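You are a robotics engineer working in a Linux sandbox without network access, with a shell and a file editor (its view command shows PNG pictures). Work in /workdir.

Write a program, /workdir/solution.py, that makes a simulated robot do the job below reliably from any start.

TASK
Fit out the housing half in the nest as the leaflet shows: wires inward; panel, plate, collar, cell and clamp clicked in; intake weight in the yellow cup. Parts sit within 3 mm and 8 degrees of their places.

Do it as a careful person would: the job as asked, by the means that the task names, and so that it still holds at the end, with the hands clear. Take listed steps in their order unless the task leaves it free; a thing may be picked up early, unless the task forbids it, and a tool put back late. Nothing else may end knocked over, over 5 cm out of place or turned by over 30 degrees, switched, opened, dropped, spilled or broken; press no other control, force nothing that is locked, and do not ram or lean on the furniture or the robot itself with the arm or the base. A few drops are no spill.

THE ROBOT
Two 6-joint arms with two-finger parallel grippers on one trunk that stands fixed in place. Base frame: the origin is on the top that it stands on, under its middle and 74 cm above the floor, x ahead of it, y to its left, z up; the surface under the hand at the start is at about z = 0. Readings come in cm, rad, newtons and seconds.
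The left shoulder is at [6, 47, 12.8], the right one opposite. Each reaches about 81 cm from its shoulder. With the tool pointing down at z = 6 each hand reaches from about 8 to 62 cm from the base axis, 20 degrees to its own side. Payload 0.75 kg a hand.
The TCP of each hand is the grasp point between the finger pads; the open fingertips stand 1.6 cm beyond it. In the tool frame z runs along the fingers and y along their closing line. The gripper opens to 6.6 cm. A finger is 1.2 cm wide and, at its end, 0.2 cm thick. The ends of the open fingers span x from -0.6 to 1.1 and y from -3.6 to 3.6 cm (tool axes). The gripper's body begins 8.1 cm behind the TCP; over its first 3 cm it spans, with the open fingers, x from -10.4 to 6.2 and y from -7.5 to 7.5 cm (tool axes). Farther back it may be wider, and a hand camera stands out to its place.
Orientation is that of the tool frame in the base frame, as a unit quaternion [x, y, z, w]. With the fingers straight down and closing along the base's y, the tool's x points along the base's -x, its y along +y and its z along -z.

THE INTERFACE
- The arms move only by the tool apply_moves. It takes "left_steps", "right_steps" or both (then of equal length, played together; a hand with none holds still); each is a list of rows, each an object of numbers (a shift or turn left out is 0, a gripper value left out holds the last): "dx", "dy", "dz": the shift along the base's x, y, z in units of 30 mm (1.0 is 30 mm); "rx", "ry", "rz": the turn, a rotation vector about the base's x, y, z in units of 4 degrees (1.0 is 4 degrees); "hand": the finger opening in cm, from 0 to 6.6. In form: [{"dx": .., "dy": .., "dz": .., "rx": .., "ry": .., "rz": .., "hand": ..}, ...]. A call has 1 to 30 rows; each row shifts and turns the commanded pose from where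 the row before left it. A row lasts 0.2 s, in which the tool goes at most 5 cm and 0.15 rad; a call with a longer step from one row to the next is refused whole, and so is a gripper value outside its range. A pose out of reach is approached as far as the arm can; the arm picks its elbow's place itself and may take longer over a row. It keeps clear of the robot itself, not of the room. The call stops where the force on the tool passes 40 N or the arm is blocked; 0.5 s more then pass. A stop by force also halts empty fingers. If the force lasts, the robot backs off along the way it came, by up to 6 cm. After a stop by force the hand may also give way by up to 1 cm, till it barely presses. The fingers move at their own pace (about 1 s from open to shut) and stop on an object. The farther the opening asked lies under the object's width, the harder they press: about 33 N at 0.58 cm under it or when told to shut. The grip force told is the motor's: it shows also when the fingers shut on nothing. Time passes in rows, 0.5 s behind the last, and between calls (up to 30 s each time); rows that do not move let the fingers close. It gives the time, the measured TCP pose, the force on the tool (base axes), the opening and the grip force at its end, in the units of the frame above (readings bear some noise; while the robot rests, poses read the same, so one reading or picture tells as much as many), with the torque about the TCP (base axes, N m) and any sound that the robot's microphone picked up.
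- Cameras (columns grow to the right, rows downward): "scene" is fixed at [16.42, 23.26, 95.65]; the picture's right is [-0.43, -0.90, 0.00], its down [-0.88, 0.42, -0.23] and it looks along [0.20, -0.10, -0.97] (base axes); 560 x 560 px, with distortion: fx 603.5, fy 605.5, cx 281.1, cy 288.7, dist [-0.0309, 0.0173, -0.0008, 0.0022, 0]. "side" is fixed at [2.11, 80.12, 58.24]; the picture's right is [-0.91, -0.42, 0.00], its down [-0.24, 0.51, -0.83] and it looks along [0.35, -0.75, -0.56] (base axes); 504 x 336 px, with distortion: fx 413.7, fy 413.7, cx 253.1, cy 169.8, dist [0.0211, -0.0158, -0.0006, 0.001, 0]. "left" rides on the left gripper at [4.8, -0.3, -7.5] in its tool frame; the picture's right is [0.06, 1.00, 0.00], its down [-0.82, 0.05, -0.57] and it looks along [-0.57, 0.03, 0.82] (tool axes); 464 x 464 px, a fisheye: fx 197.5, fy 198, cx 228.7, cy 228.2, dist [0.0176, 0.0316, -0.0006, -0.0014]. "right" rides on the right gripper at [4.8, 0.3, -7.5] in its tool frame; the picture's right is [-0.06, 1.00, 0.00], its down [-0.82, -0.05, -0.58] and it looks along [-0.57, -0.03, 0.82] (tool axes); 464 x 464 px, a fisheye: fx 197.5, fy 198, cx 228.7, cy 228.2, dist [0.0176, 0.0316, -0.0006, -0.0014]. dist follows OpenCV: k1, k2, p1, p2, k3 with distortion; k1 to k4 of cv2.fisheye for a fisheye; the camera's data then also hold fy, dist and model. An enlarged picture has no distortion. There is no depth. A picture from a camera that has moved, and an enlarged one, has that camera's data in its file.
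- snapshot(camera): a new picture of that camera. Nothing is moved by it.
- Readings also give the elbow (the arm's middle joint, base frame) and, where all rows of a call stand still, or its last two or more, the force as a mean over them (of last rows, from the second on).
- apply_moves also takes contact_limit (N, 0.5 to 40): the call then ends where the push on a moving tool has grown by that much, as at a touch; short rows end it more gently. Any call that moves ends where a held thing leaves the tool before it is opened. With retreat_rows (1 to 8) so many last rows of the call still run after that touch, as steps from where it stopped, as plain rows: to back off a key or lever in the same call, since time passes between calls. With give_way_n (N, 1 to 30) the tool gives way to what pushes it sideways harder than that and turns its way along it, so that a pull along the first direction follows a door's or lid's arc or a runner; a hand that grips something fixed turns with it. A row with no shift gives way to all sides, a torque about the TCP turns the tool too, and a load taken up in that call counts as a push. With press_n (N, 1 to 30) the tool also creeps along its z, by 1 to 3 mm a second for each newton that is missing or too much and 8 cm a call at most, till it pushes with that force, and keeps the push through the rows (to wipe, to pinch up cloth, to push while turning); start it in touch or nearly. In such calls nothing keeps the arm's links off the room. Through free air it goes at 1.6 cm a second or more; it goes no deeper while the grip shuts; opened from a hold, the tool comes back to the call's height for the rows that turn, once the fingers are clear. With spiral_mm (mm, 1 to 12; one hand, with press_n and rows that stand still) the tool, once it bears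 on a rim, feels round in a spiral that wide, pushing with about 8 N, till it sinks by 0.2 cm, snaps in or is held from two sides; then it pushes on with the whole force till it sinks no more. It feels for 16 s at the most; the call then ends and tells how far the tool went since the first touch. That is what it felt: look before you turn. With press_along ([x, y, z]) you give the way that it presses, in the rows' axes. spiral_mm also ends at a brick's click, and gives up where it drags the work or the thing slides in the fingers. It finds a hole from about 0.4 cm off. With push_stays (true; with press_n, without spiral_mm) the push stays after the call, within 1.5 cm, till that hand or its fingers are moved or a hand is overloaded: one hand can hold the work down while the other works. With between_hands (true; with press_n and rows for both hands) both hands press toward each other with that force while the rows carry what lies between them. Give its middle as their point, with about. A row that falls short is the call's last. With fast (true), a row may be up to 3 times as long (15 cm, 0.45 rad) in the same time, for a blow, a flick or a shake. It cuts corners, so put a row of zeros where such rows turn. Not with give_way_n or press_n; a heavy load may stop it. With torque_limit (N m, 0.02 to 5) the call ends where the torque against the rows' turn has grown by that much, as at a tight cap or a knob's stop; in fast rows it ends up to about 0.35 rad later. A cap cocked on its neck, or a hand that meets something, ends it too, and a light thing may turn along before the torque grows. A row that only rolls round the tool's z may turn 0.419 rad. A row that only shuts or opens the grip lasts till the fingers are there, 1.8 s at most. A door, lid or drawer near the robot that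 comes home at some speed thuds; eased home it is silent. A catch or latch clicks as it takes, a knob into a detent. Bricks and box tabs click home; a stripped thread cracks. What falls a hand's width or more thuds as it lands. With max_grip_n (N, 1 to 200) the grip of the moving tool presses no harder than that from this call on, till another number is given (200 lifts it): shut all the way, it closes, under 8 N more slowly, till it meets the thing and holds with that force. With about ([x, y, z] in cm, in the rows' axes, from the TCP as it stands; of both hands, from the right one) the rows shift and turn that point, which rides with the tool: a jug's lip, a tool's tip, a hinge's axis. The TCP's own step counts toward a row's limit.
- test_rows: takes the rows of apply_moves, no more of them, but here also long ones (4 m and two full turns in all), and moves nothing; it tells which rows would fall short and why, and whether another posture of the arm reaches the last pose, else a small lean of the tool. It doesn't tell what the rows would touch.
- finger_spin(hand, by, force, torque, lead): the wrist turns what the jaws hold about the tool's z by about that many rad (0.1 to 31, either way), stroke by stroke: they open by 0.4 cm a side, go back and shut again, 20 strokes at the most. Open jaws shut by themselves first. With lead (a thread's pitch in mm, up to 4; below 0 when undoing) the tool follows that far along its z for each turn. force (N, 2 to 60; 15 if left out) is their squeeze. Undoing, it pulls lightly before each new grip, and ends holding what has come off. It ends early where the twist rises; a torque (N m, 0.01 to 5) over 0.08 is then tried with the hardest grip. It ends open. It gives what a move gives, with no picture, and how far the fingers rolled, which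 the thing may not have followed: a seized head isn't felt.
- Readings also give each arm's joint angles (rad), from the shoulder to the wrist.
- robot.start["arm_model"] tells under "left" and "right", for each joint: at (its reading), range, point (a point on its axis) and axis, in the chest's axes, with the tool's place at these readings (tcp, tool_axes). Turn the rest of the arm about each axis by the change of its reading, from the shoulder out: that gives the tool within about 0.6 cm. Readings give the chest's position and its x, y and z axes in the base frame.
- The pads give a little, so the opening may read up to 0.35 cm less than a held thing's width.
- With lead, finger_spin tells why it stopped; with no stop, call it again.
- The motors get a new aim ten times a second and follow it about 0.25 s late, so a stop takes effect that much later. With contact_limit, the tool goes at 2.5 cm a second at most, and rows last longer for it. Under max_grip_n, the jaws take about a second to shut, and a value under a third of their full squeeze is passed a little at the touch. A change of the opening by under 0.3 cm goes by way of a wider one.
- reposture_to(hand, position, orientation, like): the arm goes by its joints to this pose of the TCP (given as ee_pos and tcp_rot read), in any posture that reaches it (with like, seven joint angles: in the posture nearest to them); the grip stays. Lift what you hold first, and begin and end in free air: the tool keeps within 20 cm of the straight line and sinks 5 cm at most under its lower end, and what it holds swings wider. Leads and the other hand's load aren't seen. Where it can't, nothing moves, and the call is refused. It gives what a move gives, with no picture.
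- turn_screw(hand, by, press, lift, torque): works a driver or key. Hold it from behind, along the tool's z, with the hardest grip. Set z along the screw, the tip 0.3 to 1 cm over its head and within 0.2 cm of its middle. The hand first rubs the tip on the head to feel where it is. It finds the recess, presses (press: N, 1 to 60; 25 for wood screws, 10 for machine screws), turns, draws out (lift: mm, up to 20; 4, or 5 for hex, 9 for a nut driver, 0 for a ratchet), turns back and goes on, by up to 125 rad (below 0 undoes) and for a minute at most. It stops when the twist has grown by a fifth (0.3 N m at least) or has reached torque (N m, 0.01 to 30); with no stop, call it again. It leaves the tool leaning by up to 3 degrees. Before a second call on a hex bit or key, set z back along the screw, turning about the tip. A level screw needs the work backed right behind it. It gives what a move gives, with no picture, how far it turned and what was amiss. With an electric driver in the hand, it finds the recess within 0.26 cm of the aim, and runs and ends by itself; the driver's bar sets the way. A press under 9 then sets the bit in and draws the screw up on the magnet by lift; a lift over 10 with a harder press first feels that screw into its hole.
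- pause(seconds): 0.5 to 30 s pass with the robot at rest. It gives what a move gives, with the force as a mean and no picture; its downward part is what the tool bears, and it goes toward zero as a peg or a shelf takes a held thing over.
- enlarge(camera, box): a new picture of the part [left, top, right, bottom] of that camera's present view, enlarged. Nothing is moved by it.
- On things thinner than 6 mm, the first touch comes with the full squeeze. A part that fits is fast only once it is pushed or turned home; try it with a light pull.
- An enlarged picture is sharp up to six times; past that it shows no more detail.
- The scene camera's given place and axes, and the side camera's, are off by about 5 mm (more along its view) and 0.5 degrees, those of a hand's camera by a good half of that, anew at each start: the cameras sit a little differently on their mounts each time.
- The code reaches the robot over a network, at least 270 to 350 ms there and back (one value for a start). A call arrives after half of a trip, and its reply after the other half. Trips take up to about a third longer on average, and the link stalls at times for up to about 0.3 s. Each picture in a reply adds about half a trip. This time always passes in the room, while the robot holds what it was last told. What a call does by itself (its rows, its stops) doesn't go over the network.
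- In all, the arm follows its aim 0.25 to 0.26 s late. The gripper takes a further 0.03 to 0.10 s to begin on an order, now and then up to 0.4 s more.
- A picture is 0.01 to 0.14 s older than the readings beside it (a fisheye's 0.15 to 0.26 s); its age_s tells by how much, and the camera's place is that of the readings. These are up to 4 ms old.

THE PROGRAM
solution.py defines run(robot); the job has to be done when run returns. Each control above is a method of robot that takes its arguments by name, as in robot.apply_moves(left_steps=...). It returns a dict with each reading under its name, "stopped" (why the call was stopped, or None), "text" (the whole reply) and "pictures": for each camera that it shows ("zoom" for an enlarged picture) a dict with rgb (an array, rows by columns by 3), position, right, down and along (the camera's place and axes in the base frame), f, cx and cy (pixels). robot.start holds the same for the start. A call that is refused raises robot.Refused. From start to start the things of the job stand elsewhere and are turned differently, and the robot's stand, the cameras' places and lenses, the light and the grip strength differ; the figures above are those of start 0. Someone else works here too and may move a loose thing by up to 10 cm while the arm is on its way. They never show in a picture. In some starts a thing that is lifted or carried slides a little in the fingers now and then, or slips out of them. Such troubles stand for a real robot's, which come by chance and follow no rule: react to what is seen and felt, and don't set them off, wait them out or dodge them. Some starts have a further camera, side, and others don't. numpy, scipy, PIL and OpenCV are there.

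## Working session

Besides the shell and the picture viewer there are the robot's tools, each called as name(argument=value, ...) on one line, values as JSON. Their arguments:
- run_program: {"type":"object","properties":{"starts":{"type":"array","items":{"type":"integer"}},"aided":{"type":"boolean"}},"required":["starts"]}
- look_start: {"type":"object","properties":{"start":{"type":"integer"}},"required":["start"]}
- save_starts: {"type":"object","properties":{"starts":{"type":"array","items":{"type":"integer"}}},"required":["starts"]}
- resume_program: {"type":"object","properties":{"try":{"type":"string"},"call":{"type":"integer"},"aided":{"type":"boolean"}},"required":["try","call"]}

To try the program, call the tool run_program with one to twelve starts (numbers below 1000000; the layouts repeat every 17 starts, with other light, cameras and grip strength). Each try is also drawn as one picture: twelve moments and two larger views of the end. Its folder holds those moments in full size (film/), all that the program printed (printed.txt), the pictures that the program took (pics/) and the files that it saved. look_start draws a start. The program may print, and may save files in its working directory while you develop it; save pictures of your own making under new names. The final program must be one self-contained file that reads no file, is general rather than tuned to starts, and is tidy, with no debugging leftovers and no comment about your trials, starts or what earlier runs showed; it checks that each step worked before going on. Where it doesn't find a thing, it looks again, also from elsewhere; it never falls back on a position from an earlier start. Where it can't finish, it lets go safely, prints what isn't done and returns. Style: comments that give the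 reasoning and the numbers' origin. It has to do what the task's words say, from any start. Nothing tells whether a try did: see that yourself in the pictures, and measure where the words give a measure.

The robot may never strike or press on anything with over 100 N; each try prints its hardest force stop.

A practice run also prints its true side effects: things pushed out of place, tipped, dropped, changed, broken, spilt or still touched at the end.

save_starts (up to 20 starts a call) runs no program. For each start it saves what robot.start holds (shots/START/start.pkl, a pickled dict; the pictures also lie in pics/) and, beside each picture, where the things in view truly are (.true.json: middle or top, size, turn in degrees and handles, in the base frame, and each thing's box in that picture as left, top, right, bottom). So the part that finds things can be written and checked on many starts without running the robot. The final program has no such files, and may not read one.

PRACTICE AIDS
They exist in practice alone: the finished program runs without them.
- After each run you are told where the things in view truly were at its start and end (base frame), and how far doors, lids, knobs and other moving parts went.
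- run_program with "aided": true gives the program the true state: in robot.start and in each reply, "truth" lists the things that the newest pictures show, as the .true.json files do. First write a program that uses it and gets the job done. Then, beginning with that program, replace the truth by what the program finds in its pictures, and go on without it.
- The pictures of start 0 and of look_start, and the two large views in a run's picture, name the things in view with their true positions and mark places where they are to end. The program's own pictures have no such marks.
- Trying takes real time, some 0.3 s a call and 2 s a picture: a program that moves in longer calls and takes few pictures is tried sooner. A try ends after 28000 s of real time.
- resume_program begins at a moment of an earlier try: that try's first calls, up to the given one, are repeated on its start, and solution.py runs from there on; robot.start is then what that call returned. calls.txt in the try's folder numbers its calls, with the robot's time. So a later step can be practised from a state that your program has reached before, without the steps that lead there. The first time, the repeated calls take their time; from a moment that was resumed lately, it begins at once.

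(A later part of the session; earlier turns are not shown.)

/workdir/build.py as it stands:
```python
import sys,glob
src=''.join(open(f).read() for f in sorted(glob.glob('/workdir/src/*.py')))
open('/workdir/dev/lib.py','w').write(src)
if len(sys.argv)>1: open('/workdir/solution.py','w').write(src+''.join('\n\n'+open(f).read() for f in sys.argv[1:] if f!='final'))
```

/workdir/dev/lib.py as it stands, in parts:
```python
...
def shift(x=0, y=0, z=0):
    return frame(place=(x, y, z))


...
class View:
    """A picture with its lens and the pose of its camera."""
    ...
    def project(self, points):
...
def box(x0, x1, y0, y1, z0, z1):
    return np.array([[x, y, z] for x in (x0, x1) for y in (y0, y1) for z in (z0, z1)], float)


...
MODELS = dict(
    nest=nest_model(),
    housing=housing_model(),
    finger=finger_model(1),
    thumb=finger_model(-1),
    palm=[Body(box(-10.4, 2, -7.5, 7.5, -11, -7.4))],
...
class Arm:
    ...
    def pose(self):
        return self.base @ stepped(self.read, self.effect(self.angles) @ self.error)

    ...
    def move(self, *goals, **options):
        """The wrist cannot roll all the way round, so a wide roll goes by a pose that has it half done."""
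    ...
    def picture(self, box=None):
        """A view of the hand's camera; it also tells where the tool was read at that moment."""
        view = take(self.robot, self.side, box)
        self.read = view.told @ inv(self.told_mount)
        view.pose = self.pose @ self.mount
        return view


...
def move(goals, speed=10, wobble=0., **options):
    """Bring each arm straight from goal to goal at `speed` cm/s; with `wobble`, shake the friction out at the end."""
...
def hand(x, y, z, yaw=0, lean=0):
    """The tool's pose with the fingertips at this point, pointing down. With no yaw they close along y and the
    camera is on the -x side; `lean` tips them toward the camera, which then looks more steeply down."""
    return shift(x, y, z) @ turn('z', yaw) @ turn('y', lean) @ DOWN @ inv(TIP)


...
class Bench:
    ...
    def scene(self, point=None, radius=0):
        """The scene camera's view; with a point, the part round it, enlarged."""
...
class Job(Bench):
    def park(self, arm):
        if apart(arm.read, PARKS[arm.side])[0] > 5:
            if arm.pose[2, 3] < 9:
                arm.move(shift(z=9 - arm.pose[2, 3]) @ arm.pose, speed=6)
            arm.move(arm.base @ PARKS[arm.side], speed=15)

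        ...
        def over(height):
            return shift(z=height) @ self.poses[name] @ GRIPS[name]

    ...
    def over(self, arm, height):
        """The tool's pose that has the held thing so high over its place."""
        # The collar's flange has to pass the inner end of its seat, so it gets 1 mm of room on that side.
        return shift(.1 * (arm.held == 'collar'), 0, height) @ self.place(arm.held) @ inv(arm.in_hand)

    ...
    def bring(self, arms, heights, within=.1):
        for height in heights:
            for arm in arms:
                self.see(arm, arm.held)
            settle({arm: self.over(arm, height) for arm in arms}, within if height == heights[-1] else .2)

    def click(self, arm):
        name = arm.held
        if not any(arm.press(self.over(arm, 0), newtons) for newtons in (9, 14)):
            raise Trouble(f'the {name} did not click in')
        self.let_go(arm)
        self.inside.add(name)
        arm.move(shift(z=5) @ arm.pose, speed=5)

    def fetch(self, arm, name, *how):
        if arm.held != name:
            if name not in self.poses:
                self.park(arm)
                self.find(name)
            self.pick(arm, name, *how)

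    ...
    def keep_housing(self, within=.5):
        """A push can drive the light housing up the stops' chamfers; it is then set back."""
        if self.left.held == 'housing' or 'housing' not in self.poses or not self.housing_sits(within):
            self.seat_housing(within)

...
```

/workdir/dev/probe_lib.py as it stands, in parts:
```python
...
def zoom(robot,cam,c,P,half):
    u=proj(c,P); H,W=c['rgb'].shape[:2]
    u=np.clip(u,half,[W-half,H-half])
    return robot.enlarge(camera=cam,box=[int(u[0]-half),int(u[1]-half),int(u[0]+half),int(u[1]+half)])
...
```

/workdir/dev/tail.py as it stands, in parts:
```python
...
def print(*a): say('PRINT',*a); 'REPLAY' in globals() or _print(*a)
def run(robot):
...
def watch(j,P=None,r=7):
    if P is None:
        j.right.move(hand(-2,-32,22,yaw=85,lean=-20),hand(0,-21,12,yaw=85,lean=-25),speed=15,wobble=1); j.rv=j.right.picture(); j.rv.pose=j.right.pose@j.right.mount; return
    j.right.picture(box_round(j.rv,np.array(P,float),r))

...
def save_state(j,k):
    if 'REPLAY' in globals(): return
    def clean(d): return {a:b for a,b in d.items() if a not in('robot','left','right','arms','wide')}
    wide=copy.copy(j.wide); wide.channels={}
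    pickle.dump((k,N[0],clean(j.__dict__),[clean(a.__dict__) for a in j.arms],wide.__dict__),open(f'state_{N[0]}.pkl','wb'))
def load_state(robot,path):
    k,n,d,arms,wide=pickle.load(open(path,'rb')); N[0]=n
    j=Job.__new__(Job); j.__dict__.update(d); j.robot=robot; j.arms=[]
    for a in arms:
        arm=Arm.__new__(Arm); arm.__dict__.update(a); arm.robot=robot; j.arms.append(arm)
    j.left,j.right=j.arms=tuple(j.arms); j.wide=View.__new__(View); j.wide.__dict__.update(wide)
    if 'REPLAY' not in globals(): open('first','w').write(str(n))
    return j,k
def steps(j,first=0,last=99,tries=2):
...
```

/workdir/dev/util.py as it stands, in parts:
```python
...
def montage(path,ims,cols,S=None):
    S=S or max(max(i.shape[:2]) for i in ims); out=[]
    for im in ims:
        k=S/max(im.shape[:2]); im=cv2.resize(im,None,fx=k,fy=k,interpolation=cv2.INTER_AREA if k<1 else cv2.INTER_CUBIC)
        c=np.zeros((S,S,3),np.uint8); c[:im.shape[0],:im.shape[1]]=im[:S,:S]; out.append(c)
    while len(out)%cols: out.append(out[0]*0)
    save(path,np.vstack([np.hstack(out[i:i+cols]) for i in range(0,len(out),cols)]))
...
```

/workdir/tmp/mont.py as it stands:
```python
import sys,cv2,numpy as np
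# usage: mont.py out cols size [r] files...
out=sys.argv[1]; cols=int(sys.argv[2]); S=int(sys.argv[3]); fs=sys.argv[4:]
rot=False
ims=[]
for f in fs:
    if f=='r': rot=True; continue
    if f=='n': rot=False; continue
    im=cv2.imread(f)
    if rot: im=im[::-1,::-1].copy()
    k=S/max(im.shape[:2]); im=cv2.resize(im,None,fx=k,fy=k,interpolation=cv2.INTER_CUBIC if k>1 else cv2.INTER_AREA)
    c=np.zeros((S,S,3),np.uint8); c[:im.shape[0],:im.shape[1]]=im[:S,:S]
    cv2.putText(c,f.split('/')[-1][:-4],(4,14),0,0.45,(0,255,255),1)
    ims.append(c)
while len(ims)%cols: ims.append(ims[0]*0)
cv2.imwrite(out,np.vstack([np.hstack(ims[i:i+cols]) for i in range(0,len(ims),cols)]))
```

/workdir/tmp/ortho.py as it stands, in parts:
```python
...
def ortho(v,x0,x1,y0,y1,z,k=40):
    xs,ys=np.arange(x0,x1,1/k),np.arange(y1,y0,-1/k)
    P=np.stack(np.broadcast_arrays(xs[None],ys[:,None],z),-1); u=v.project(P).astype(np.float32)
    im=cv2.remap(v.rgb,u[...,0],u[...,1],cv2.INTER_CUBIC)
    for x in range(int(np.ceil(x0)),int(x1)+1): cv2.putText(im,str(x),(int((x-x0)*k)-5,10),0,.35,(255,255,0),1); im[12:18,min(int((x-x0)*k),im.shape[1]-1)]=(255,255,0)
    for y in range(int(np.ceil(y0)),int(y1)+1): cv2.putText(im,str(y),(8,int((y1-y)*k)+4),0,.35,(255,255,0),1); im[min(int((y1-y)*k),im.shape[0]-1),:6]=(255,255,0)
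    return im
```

View /workdir/tmp/m.png

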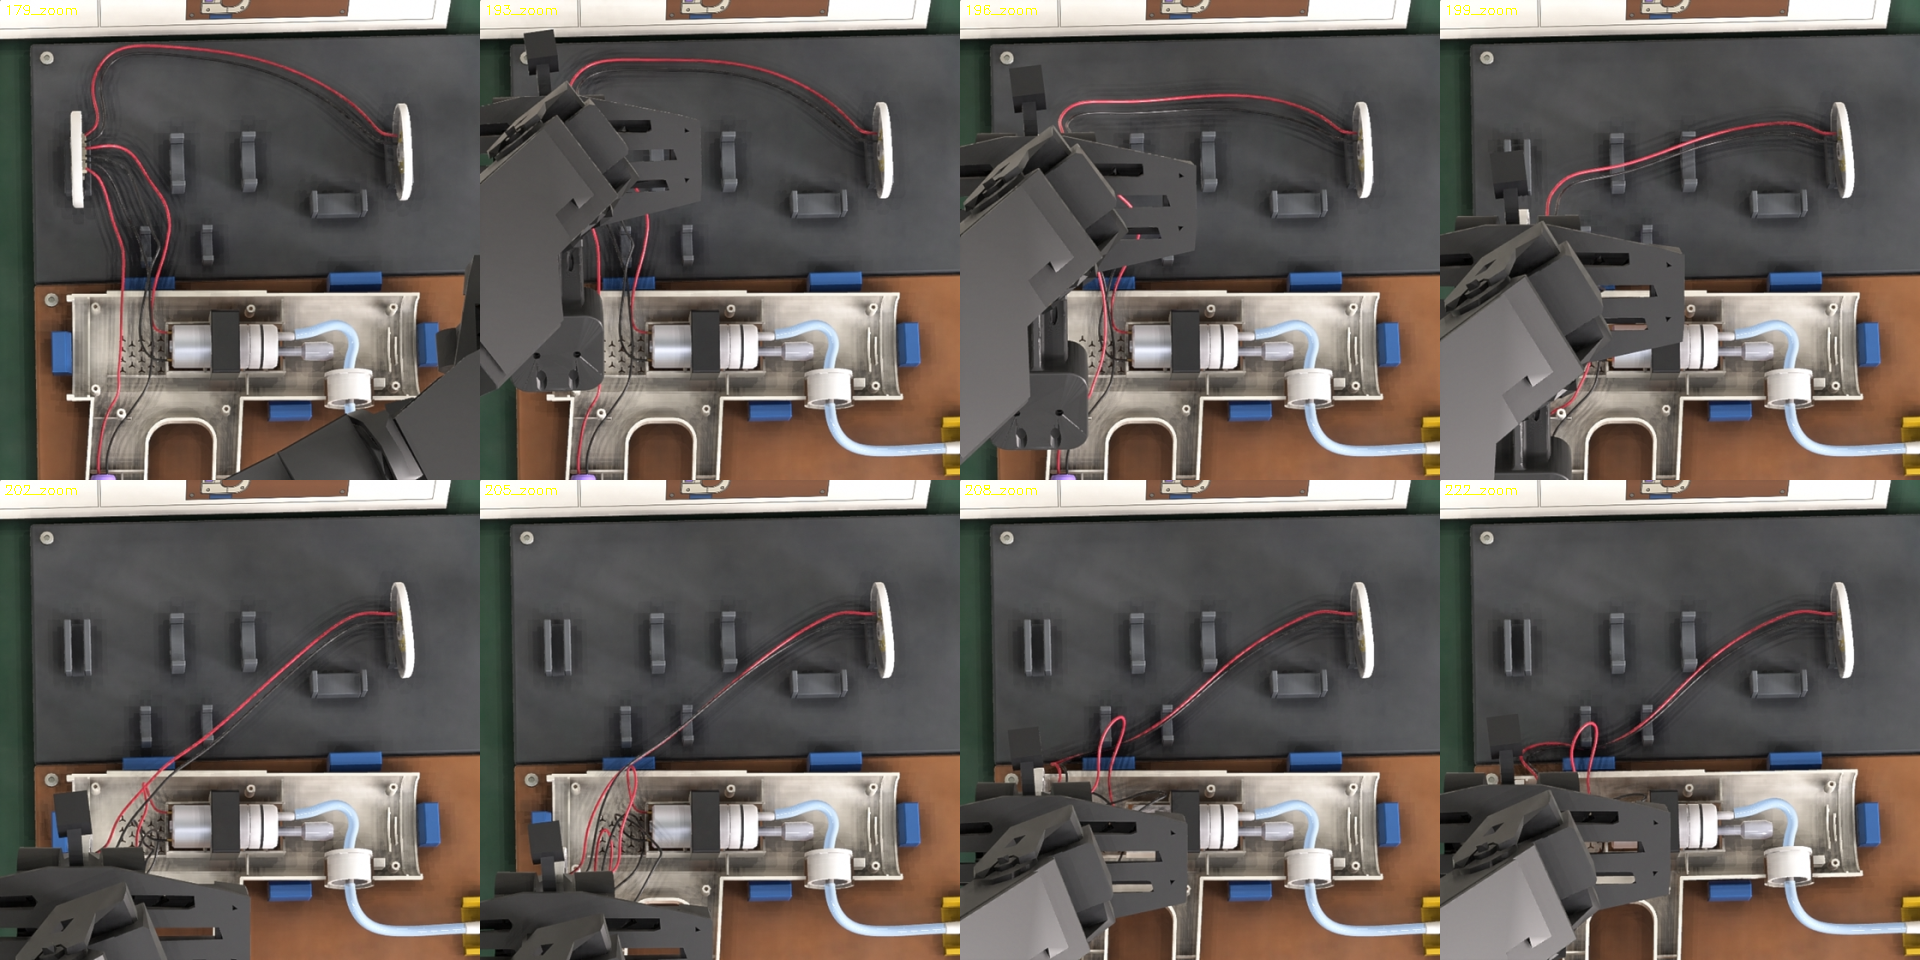

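View /workdir/tmp/m2.png

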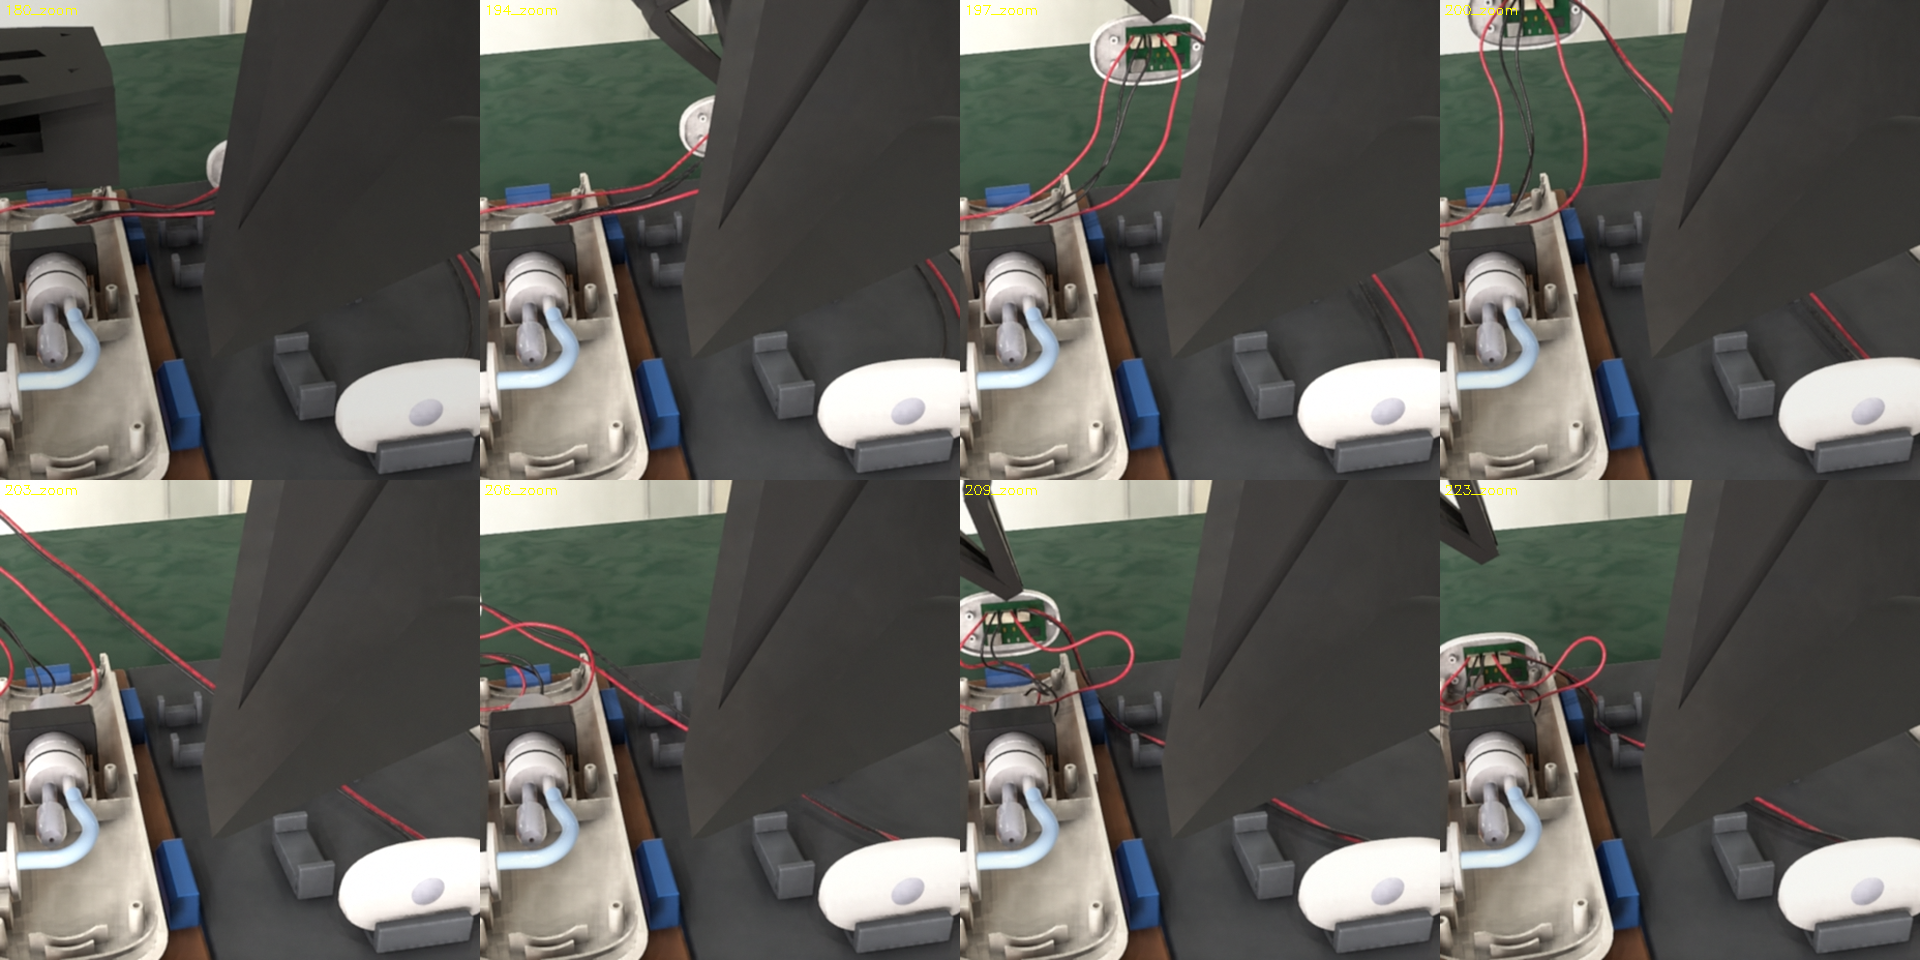

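```bash
cd /workdir && sed -i "s/'arms','wide')/'arms','wide','rv')/" dev/tail.py && cat > tmp/wire.py <<'E'
def main(robot):
    j,k=load_state(robot,'/workdir/runs/025_start4/state_140.pkl'); L,R=j.arms
    j.last=getattr(j,'last',{})
    def shot(): watch(j,(3,1,0),12)
    j.fetch(L,'panel')
    def at(x,z,y=0): return shift(x,y,0)@j.over(L,z)
    L.move(shift(z=3)@L.pose,at(7,7),at(2,9),at(-4,8),at(-4,3),at(0,3),at(0,2),speed=6,wobble=1.3)
    j.bring([L],(1,.5)); j.click(L); j.keep_housing()
    save_state(j,12)
    j.fetch(L,'plate')
    R.move(hand(-25,-22,22,yaw=40,lean=-20),hand(-19,-15,10,yaw=40,lean=-25),speed=15,wobble=1); j.rv=R.picture()
    L.move(shift(z=3)@L.pose,at(7,6),speed=5); shot()
    L.move(at(0,6,-4),speed=5); shot()
    L.move(at(-1,5,-6),speed=5); shot()
    L.move(at(-1,2.5,-6),speed=5); shot()
    L.move(at(0,2.5),at(0,2),speed=5,wobble=1.3); shot()
    j.bring([L],(1,.5)); j.click(L); shot()
    j.park(R)
    steps(j,13)
    j.scene(np.array([0.,0,0]),14)
E
python3 build.py dev/tail.py tmp/wire.py
cat > tmp/zm.py <<'E'
"""zm.py run cols size [hand|scene|all] [first] [last]: montage of a run's zooms (the last ones)"""
import glob,json,subprocess,sys
d=sorted(glob.glob('/workdir/runs/'+(sys.argv[1] if sys.argv[1]!='.' else '')+'*'))[-1]
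fs=sorted(glob.glob(d+'/pics/*zoom.png'),key=lambda f:int(f.split('/')[-1].split('_')[0])); kind=sys.argv[4]
def cam(f):
    j=json.load(open(f[:-4]+'.json')); return 'scene' if j['position'][2]>60 else 'hand'
fs=[f for f in fs if kind in('all',cam(f))]; a=int(sys.argv[5]); b=int(sys.argv[6]) if len(sys.argv)>6 else None
subprocess.run(['python3','/workdir/tmp/mont.py','/workdir/tmp/m.png',sys.argv[2],sys.argv[3]]+(['r'] if kind=='hand' else [])+fs[a:b])
E
```

```text
(no output)
```

resume_program(try="025_start4", call=140, aided=true)

```text
start 4: the program ran to its end; ended at 515 s after 42 calls; force stops 0; side effects: fit plate is still touched; picture: runs/028_start4/film.png
truly, at the start (base frame, cm): bare housing half middle [28.2, 35.2, 0.8], turned -101.0 degrees; leaded pump middle [46.7, 9.7, 3.0], turned -90.0 degrees; piped intake weight middle [40.7, -3.6, 1.7], turned 90.0 degrees; leaded switch panel middle [46.7, 19.4, 3.0], turned -90.0 degrees; leaded lamp plate middle [46.7, 0.5, 3.0], turned -90.0 degrees; leaded battery cell middle [41.7, 13.8, 2.5], turned -180.0 degrees; piped bottle collar middle [44.3, 4.2, 3.0], turned -90.0 degrees; pump clamp middle [13.1, 17.2, 1.3], turned -115.0 degrees; short intake tube middle [41.2, 1.4, 2.0]; crank case middle [35.5, -13.5, 3.6], turned -90.0 degrees; large motor middle [44.0, -13.5, 3.2], turned -90.0 degrees; short feed tube middle [46.9, 5.0, 3.3]; diaphragm holder middle [27.0, -16.5, 0.7], turned -90.0 degrees; wobble plate middle [37.0, -21.5, 0.9], turned -90.0 degrees; black cell wire middle [43.6, 11.7, 1.7]; red cell wire middle [43.4, 12.2, 1.7]
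truly, at the end (base frame, cm): bare housing half middle [29.5, 10.1, 2.0], turned -90.0 degrees; leaded pump middle [35.4, 9.9, 3.0], turned -91.0 degrees; piped intake weight middle [29.4, -3.6, 1.7], turned 90.0 degrees; leaded switch panel middle [35.5, 19.4, 3.0], turned -91.0 degrees; leaded lamp plate middle [35.2, -4.7, 9.2], turned -91.0 degrees; leaded battery cell middle [25.6, 18.4, 2.5], turned -90.0 degrees; piped bottle collar middle [33.0, 4.3, 3.0], turned -90.0 degrees; pump clamp middle [35.5, 11.3, 3.4], turned -90.0 degrees; short intake tube middle [29.9, 1.5, 2.0]; short feed tube middle [35.6, 5.1, 3.3]; crank case middle [35.5, -13.5, 3.6], turned -90.0 degrees; black lamp wire middle [37.8, 7.5, 5.1]; red lamp wire middle [38.4, 7.6, 5.0]; large motor middle [44.0, -13.5, 3.2], turned -90.0 degrees; diaphragm holder middle [27.0, -16.5, 0.7], turned -90.0 degrees; wobble plate middle [37.0, -21.5, 0.9], turned -90.0 degrees
^^^^^^
  File "solution.py", line 668, in move
    drive({arm: aims[1:] for arm, aims in routes.items()}, **options)
    ~~~~~^^^^^^^^^^^^^^^^^^^^^^^^^^^^^^^^^^^^^^^^^^^^^^^^^^^^^^^^^^^^
  File "solution.py", line 651, in drive
    raise Trouble(cut_short)
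<run_path>.Trouble: a pose is out of reach
```

```bash
cd /workdir && ./S 028; python3 tmp/zm.py . 4 400 all -12
```

```text
== 028_start4 182 514.4 s ap
182 TEXT None left hand out of reach, approached as far as the arm can: row 3 (row 3: the arm would meet the other arm; short by 0.8 cm and 0.0 rad)
housing [-6.0 0.1 -1.0] 0 t0;cell [-9.9 8.4 -0.5] 0 t0;pump [-0.1 -0.1 0.0] -1 t0;collar [-2.5 -5.7 0.0] 0 t1;clamp [0.0 1.3 0.4] 0 t0;weight [-6.1 -13.6 -1.3] 180 t0;panel [0.0 9.4 0.0] -1 t0;plate [-0.1 -13.5 6.5] -1 t5 181:[-0.1 -13.5 6.6] -1 t5 182:[-0.3 -14.7 6.3] -1 t5;
```

View /workdir/tmp/m.png

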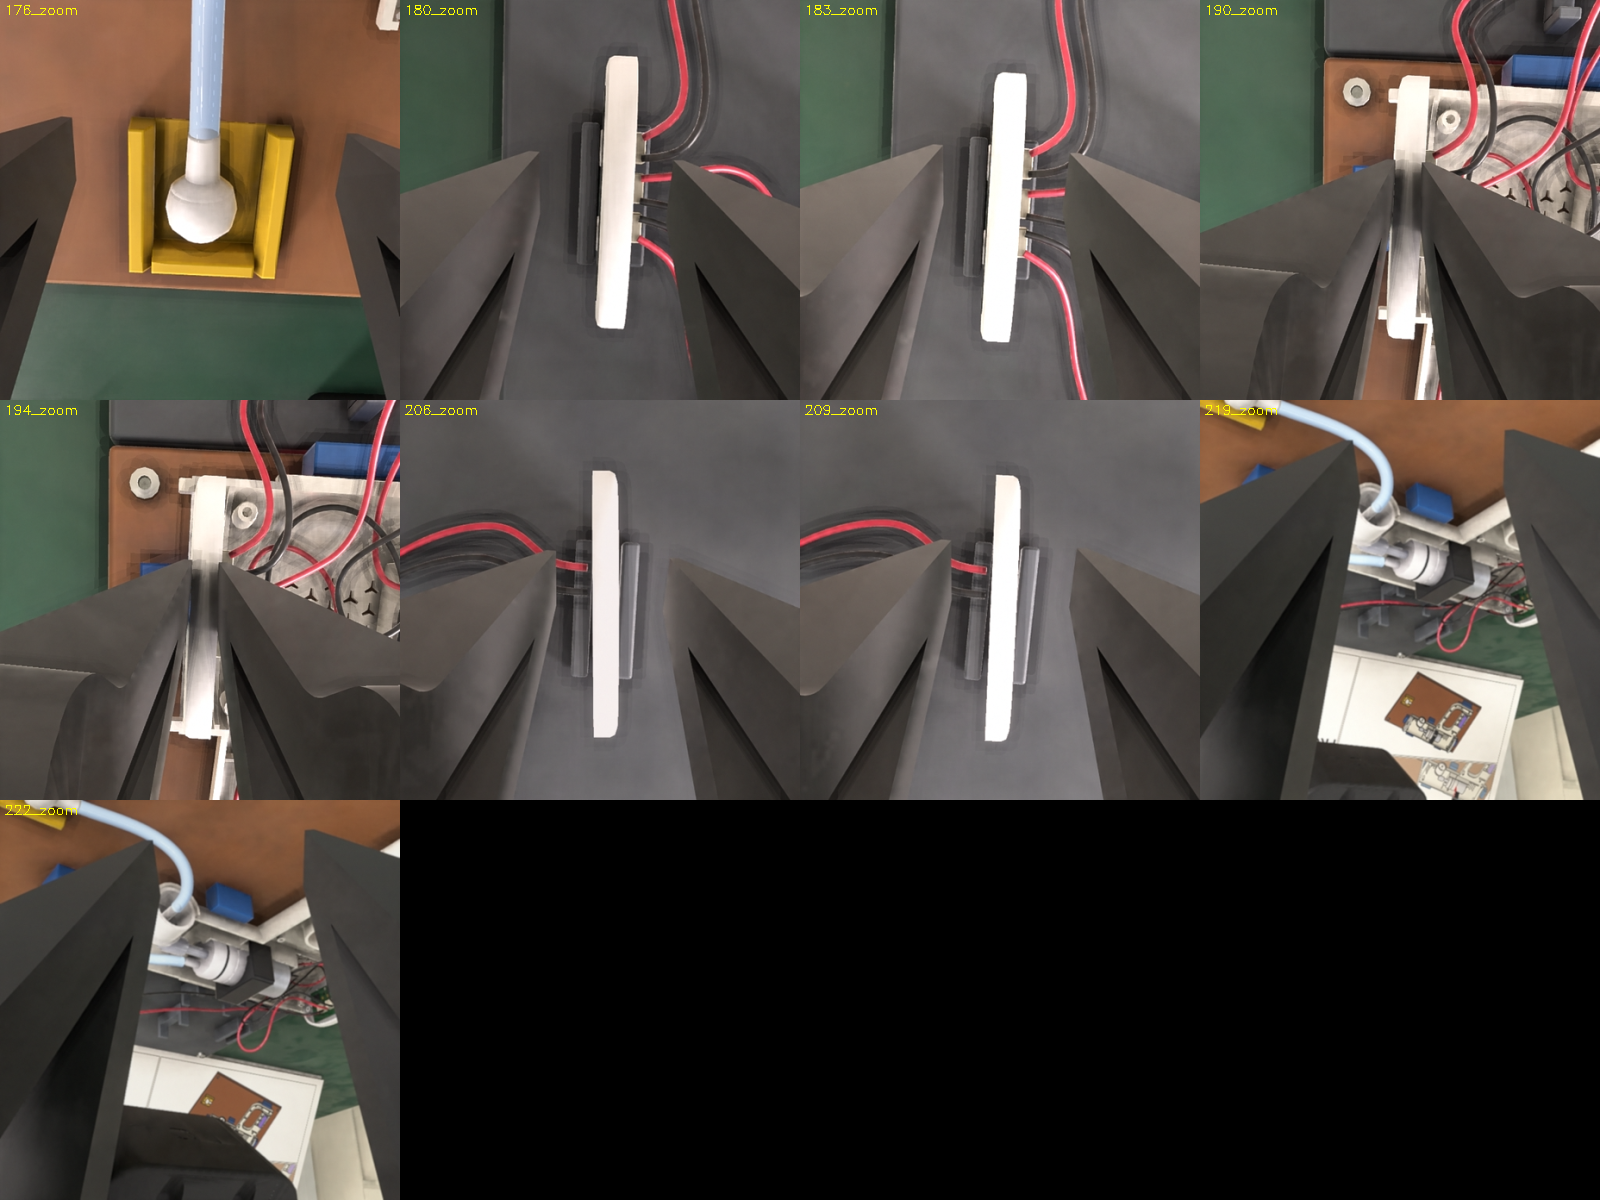

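```bash
cd /workdir; cat tmp/ortho.py dev/util.py; ls runs/026*/drop_*; grep -h "PRINT DROP" runs/026*/log.txt | cut -c5-
```

```text
import sys; sys.path.insert(0,'/workdir/dev')
from replay import *
def ortho(v,x0,x1,y0,y1,z,k=40):
    xs,ys=np.arange(x0,x1,1/k),np.arange(y1,y0,-1/k)
    P=np.stack(np.broadcast_arrays(xs[None],ys[:,None],z),-1); u=v.project(P).astype(np.float32)
    im=cv2.remap(v.rgb,u[...,0],u[...,1],cv2.INTER_CUBIC)
    for x in range(int(np.ceil(x0)),int(x1)+1): cv2.putText(im,str(x),(int((x-x0)*k)-5,10),0,.35,(255,255,0),1); im[12:18,min(int((x-x0)*k),im.shape[1]-1)]=(255,255,0)
    for y in range(int(np.ceil(y0)),int(y1)+1): cv2.putText(im,str(y),(8,int((y1-y)*k)+4),0,.35,(255,255,0),1); im[min(int((y1-y)*k),im.shape[0]-1),:6]=(255,255,0)
    return im
import json,glob,pickle,time,sys,os
from lib import *
np.set_printoptions(precision=2,suppress=True,linewidth=200)
def load_pic(path):
    d=json.load(open(path[:-4]+'.json')); d['rgb']=cv2.imread(path)[:,:,::-1].copy(); return d
def overlay(view,things,hiders=(),S=1,spacing=.15):
    im=cv2.resize(view.rgb,None,fx=S,fy=S,interpolation=cv2.INTER_CUBIC)
    e=edges_of(view,things,hiders,spacing)
    for u in (view.project(e.points)+.5)*S-.5: cv2.circle(im,(int(round(u[0]*16)),int(round(u[1]*16))),9,(255,0,255),-1,cv2.LINE_AA,4)
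    return im
def save(path,rgb): cv2.imwrite(path,np.ascontiguousarray(rgb[:,:,::-1]))
def montage(path,ims,cols,S=None):
    S=S or max(max(i.shape[:2]) for i in ims); out=[]
    for im in ims:
        k=S/max(im.shape[:2]); im=cv2.resize(im,None,fx=k,fy=k,interpolation=cv2.INTER_AREA if k<1 else cv2.INTER_CUBIC)
        c=np.zeros((S,S,3),np.uint8); c[:im.shape[0],:im.shape[1]]=im[:S,:S]; out.append(c)
    while len(out)%cols: out.append(out[0]*0)
    save(path,np.vstack([np.hstack(out[i:i+cols]) for i in range(0,len(out),cols)]))
def show(T): return np.r_[T[:3,3],Rotation.from_matrix(T[:3,:3]).as_euler('xyz',degrees=True)].round(2)
def truth_of(s):
    out={}
    for f in glob.glob(f'/workdir/shots/{s%17}/pics/*.true.json'):
        d=json.load(open(f)); d=d if isinstance(d,list) else d['things']
        out.update({o['name']:o for o in d})
    return out
runs/026_start1/drop_cell.pkl
runs/026_start1/drop_clamp.pkl
runs/026_start1/drop_pump.pkl
runs/026_start10/drop_cell.pkl
runs/026_start10/drop_clamp.pkl
runs/026_start10/drop_pump.pkl
runs/026_start11/drop_cell.pkl
runs/026_start11/drop_clamp.pkl
runs/026_start11/drop_collar.pkl
runs/026_start12/drop_cell.pkl
runs/026_start12/drop_clamp.pkl
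runs/026_start12/drop_pump.pkl
runs/026_start13/drop_cell.pkl
runs/026_start13/drop_clamp.pkl
runs/026_start13/drop_collar.pkl
runs/026_start14/drop_cell.pkl
runs/026_start14/drop_clamp.pkl
runs/026_start14/drop_pump.pkl
runs/026_start16/drop_cell.pkl
PRINT DROP cell h4.0 f0.88 [-8.6  6.9  0.2] -2.0 tilt 3
PRINT DROP clamp h1.6 f0.00 [-8.9 20.7 -1.7] 22.0 tilt 0
PRINT DROP pump h4.1 f0.00 [11.3 -1.2  0.1] 2.0 tilt 8
PRINT DROP cell h2.2 f0.00 [ 6.2  4.4 -0.5] 269.0 tilt 0
PRINT DROP clamp h4.0 f0.10 [-7.7 22.1 -2.2] -7.0 tilt 90
PRINT DROP pump h4.8 f0.00 [11.3 -1.2  0.1] 1.0 tilt 8
PRINT DROP cell h1.8 f0.00 [ 6.2  4.  -0.5] -90.0 tilt 30
PRINT DROP clamp h4.0 f0.65 [-4.4 18.9 -2.2] 88.0 tilt 90
PRINT DROP collar h5.0 f0.76 [ 8.7 -5.   0.5] -15.0 tilt 12
PRINT DROP cell h2.0 f0.00 [ 5.4  4.2 -0.3] 123.0 tilt 94
PRINT DROP clamp h1.7 f0.00 [-19.9   9.3  -2.2] -22.0 tilt 90
PRINT DROP pump h2.5 f0.00 [11.3 -1.2  0.1] 1.0 tilt 6
PRINT DROP cell h4.0 f0.35 [1.  7.2 0. ] 231.0 tilt 106
PRINT DROP clamp h4.0 f0.59 [-7.5  7.5  0. ] -10.0 tilt 71
PRINT DROP collar h2.9 f0.00 [ 8.9 -5.7  0. ] 0.0 tilt 1
PRINT DROP cell h2.3 f0.00 [ 6.3  3.2 -0.5] -90.0 tilt 28
PRINT DROP clamp h3.0 f0.00 [-12.   23.4  -1.7] -14.0 tilt 0
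PRINT DROP pump h2.3 f0.00 [11.3 -1.1  0.2] 1.0 tilt 11
PRINT DROP cell h2.7 f0.00 [ 6.2  3.6 -0.5] -89.0 tilt 17
```

```bash
cd /workdir && python3 build.py && cat > tmp/dv.py <<'E'
import sys; sys.path.insert(0,'/workdir/dev'); sys.path.insert(0,'/workdir/tmp')
from ortho import *
def load(f):
    d=pickle.load(open(f,'rb')); vs=[]
    for x in d['views']:
        v=View.__new__(View); v.__dict__.update(x); v.channels={}; vs.append(v)
    d['views']=vs; d['hiders']=[[(MODELS[k],P) for k,P in h] for h in d['hiders']]
    t=[t for t in d['truth'] if d['name'] in t['name'].split()[-1]]
    d['true']=(np.array(t[0]['centre'])-[35.5,10,3],t[0]['yaw']+90,t[0]['tilt']) if t else None
    return d
E
python3 - <<'E'
import sys; sys.path.insert(0,'/workdir/tmp')
from dv import *
ims=[]
for f in ['026_start12/drop_cell','026_start13/drop_cell','026_start1/drop_cell','026_start1/drop_pump','026_start11/drop_collar','026_start10/drop_clamp','026_start11/drop_clamp','026_start13/drop_clamp']:
    d=load(f'runs/{f}.pkl'); print(f,len(d['views'])); ims.append(d['views'][1].rgb[::-1,::-1])
montage('tmp/m.png',ims,4,464)
E
```

```text
026_start12/drop_cell 3
026_start13/drop_cell 3
026_start1/drop_cell 3
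026_start1/drop_pump 3
026_start11/drop_collar 3
026_start10/drop_clamp 3
026_start11/drop_clamp 3
026_start13/drop_clamp 3
```

View /workdir/tmp/m.png

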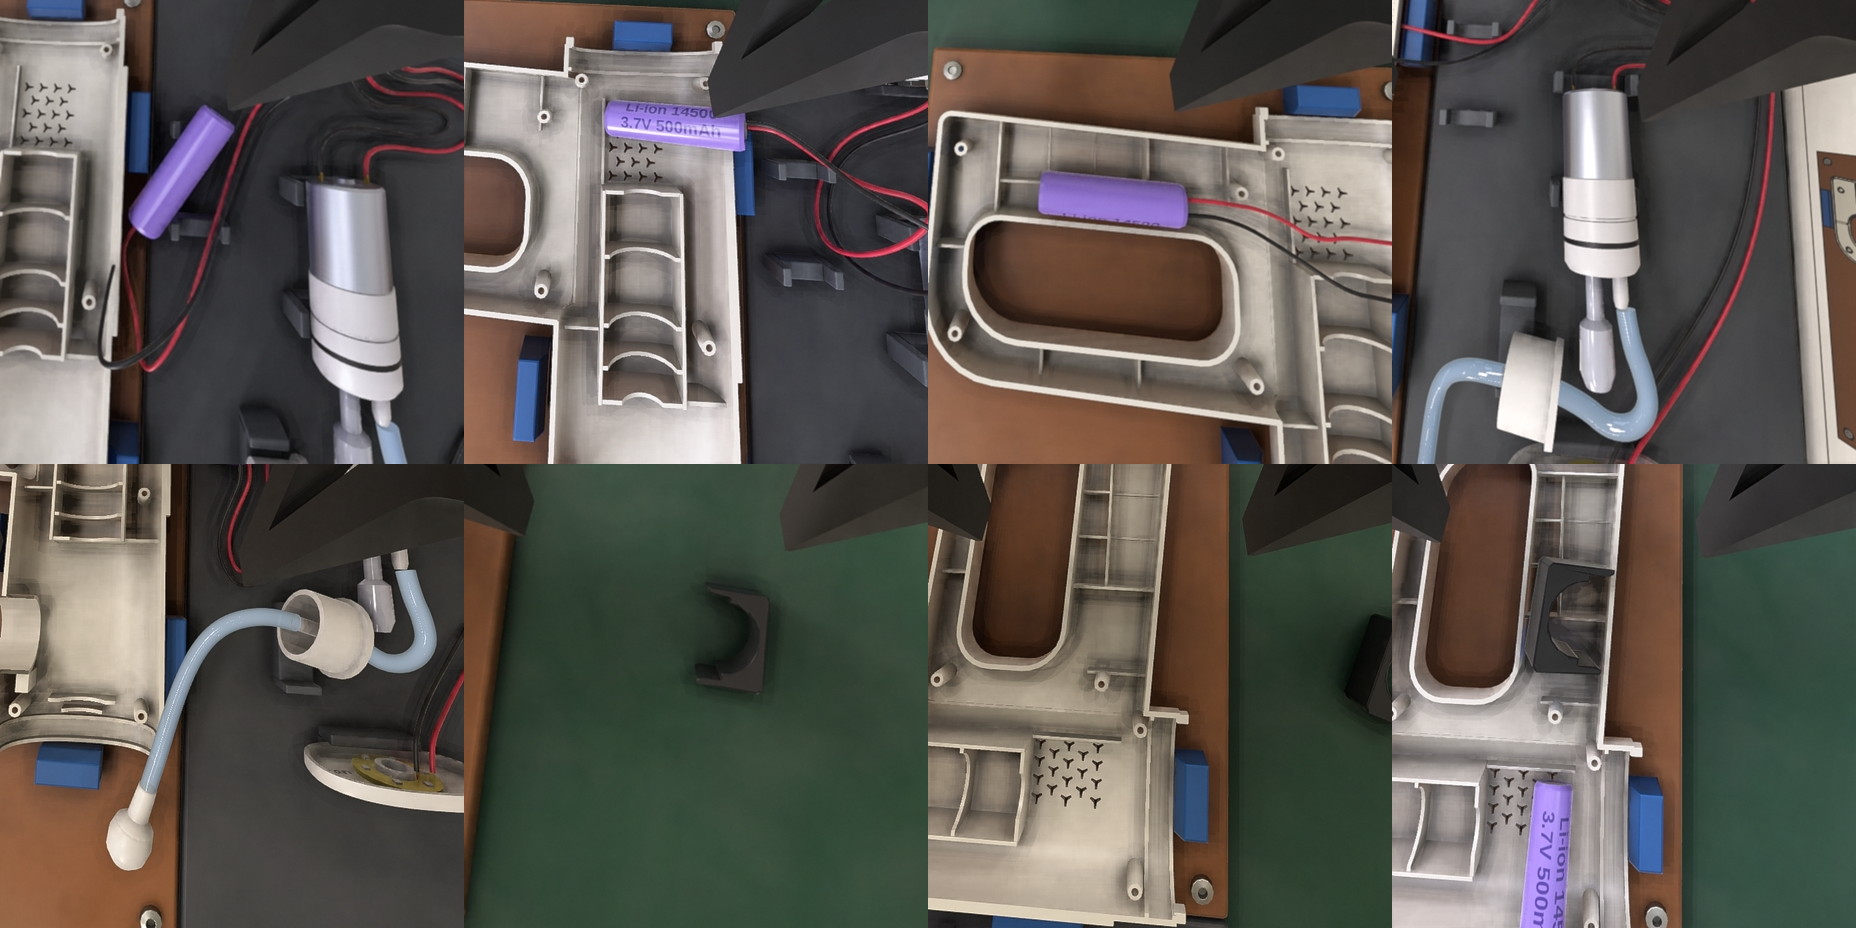

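```bash
cd /workdir && cat > tmp/wf.py <<'E'
from dv import *
def wire(v,boxes,S=2,gain=1.8):
    im=cv2.resize(np.clip(v.rgb*gain,0,255).astype(np.uint8),None,fx=S,fy=S,interpolation=cv2.INTER_CUBIC)
    for b in boxes:
        u=(v.project(b)+.5)*S-.5
        for i in range(8):
            for k in (1,2,4):
                if not i&k: cv2.line(im,tuple(np.int32(u[i]*16)),tuple(np.int32(u[i|k]*16)),(255,0,255),1,cv2.LINE_AA,4)
    return im[::-1,::-1]
E
python3 - <<'E'
import sys; sys.path.insert(0,'/workdir/tmp')
from wf import *
B=[box(9.6,12.8,y-.3,y+.3,-2,-.3) for y in (3.55,-.6)]+[box(5.2,7.2,y-.25,y+.25,-2,-.6) for y in (5.35,1.9)]+[box(8.0,9.2,-7.3,-4.3,-2,-.3)]+[box(9.6,12.8,y-.7,y+.7,-2,-.9) for y in (9.45,-9.5)]
ims=[wire(load(f'runs/026_start{f}.pkl')['views'][k],B) for f,k in (('13/drop_cell',1),('11/drop_collar',1),('12/drop_cell',1),('1/drop_pump',1))]
montage('tmp/m.png',ims,2,800)
E
```

```text
(no output)
```

View /workdir/tmp/m.png

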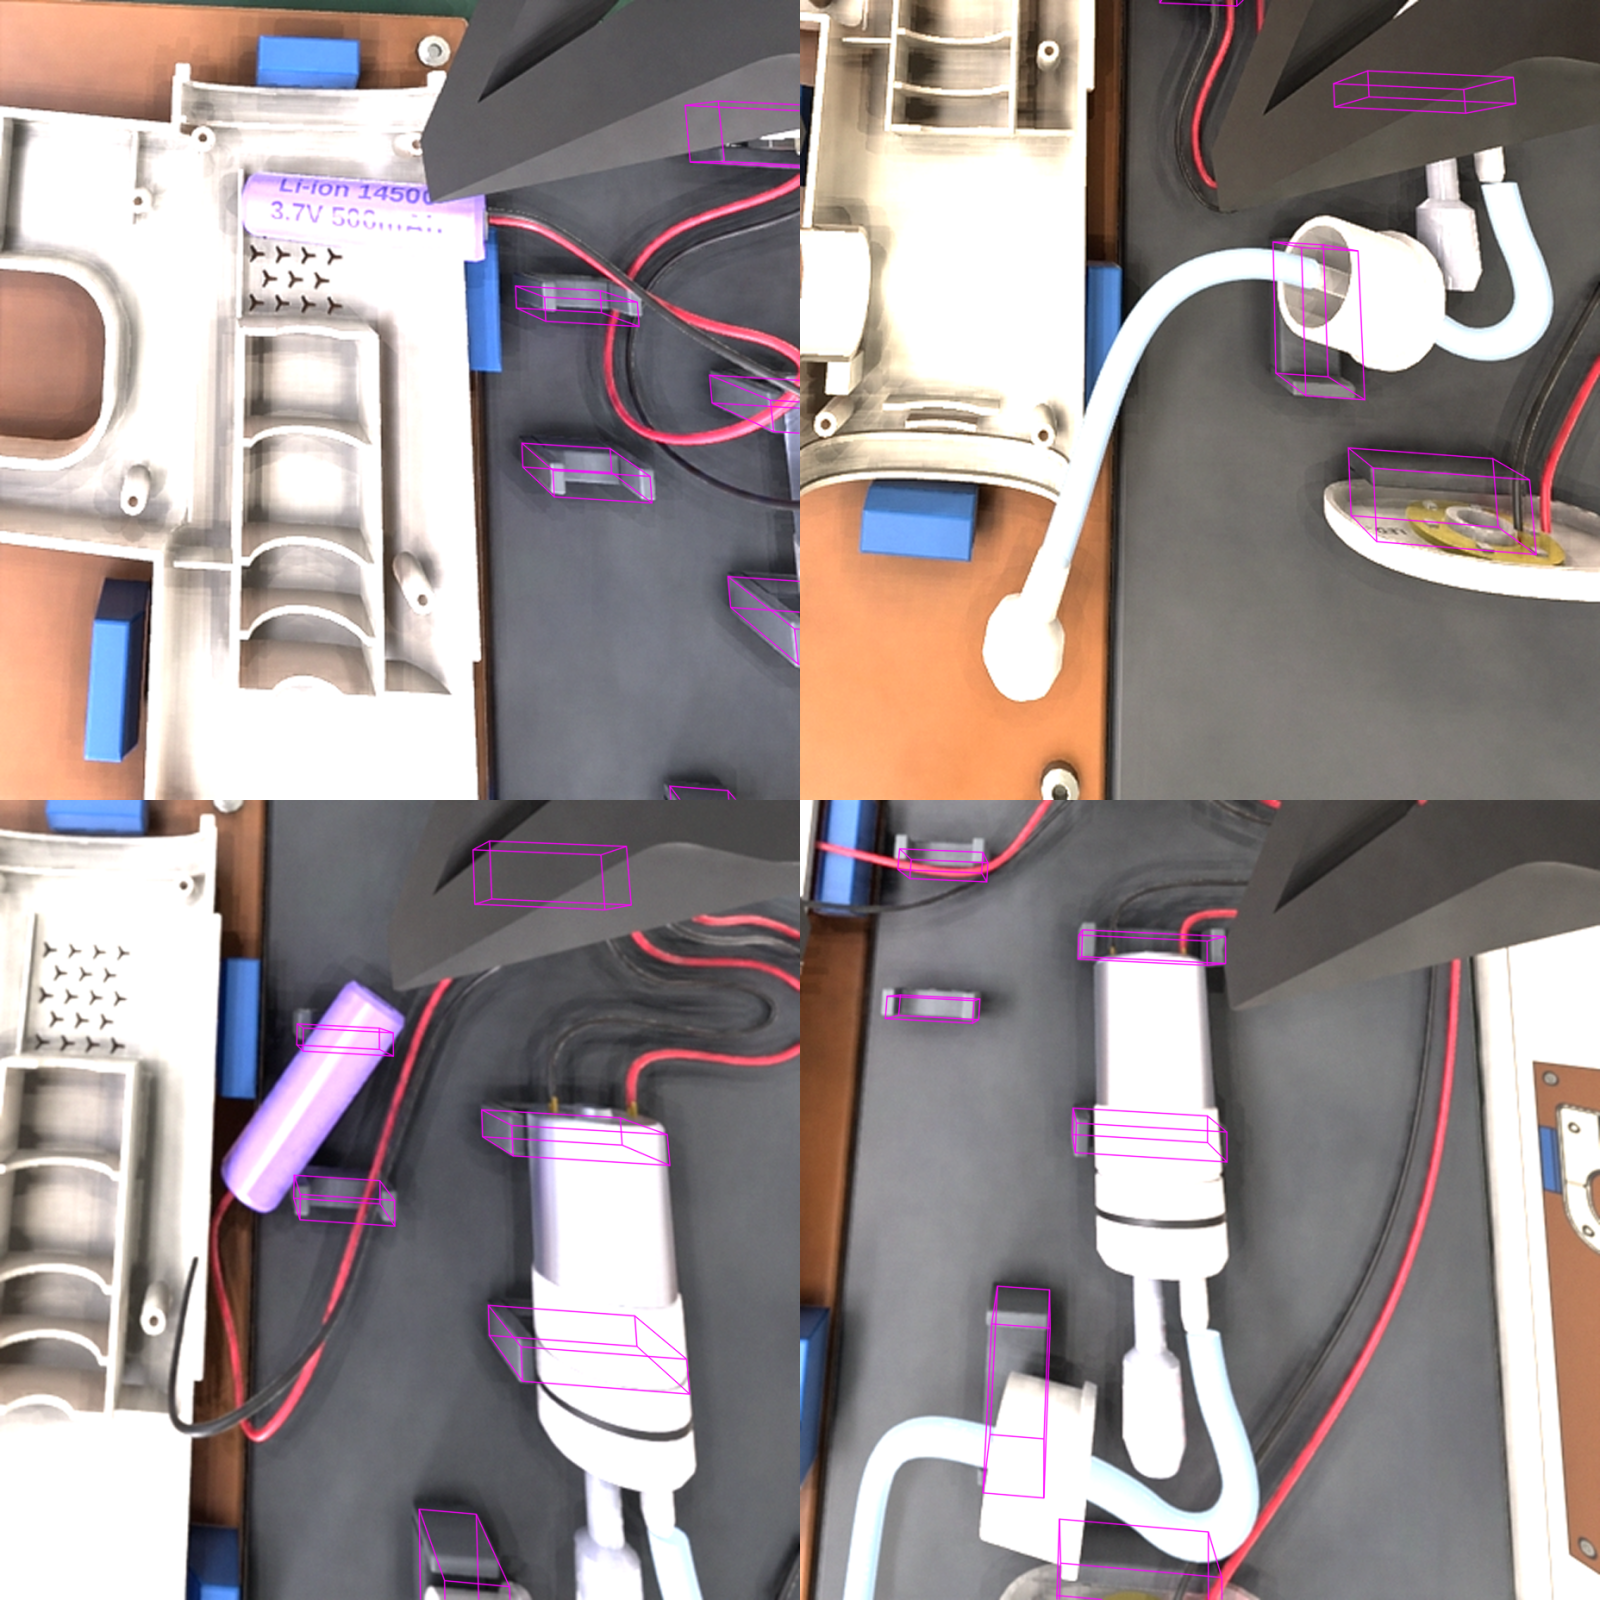

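```bash
cd /workdir && python3 - <<'E'
import sys; sys.path.insert(0,'/workdir/tmp')
from dv import *
d=load('runs/026_start10/drop_clamp.pkl'); v=d['views'][1]; print(v.pose[:3,3])
a=np.clip(ortho(v,-10.5,-5,19.3,24.8,-1.4,90)*2.2,0,255).astype(np.uint8)
d=load('runs/026_start12/drop_cell.pkl'); v=d['views'][2]; print(v.pose[:3,3])
d=load('runs/026_start16/drop_cell.pkl'); v=d['views'][2]; w=d['views'][1]; print(v.pose[:3,3],w.pose[:3,3],d['at'][:3,3])
d=load('runs/026_start1/drop_pump.pkl'); v=d['views'][1]; print(v.pose[:3,3])
b=ortho(v,8.5,14,-7,-1.5,0,90)
v=d['views'][2]; print(v.pose[:3,3]); c=ortho(v,8.5,14,-7,-1.5,0,90)
p=cv2.imread('runs/027_start4/pics/197_zoom.png')[::-1,::-1,::-1][:130,110:260]
montage('tmp/m.png',[a,b,c,p],4,495)
E
```

```text
[-11.76  18.92  14.43]
[-25.96  -9.89  88.55]
[ 4.59 17.6  92.69] [ 3.29  6.6  14.87] [6.11 3.98 1.48]
[ 8.8   2.66 14.69]
[-27.96  -1.95  89.43]
```

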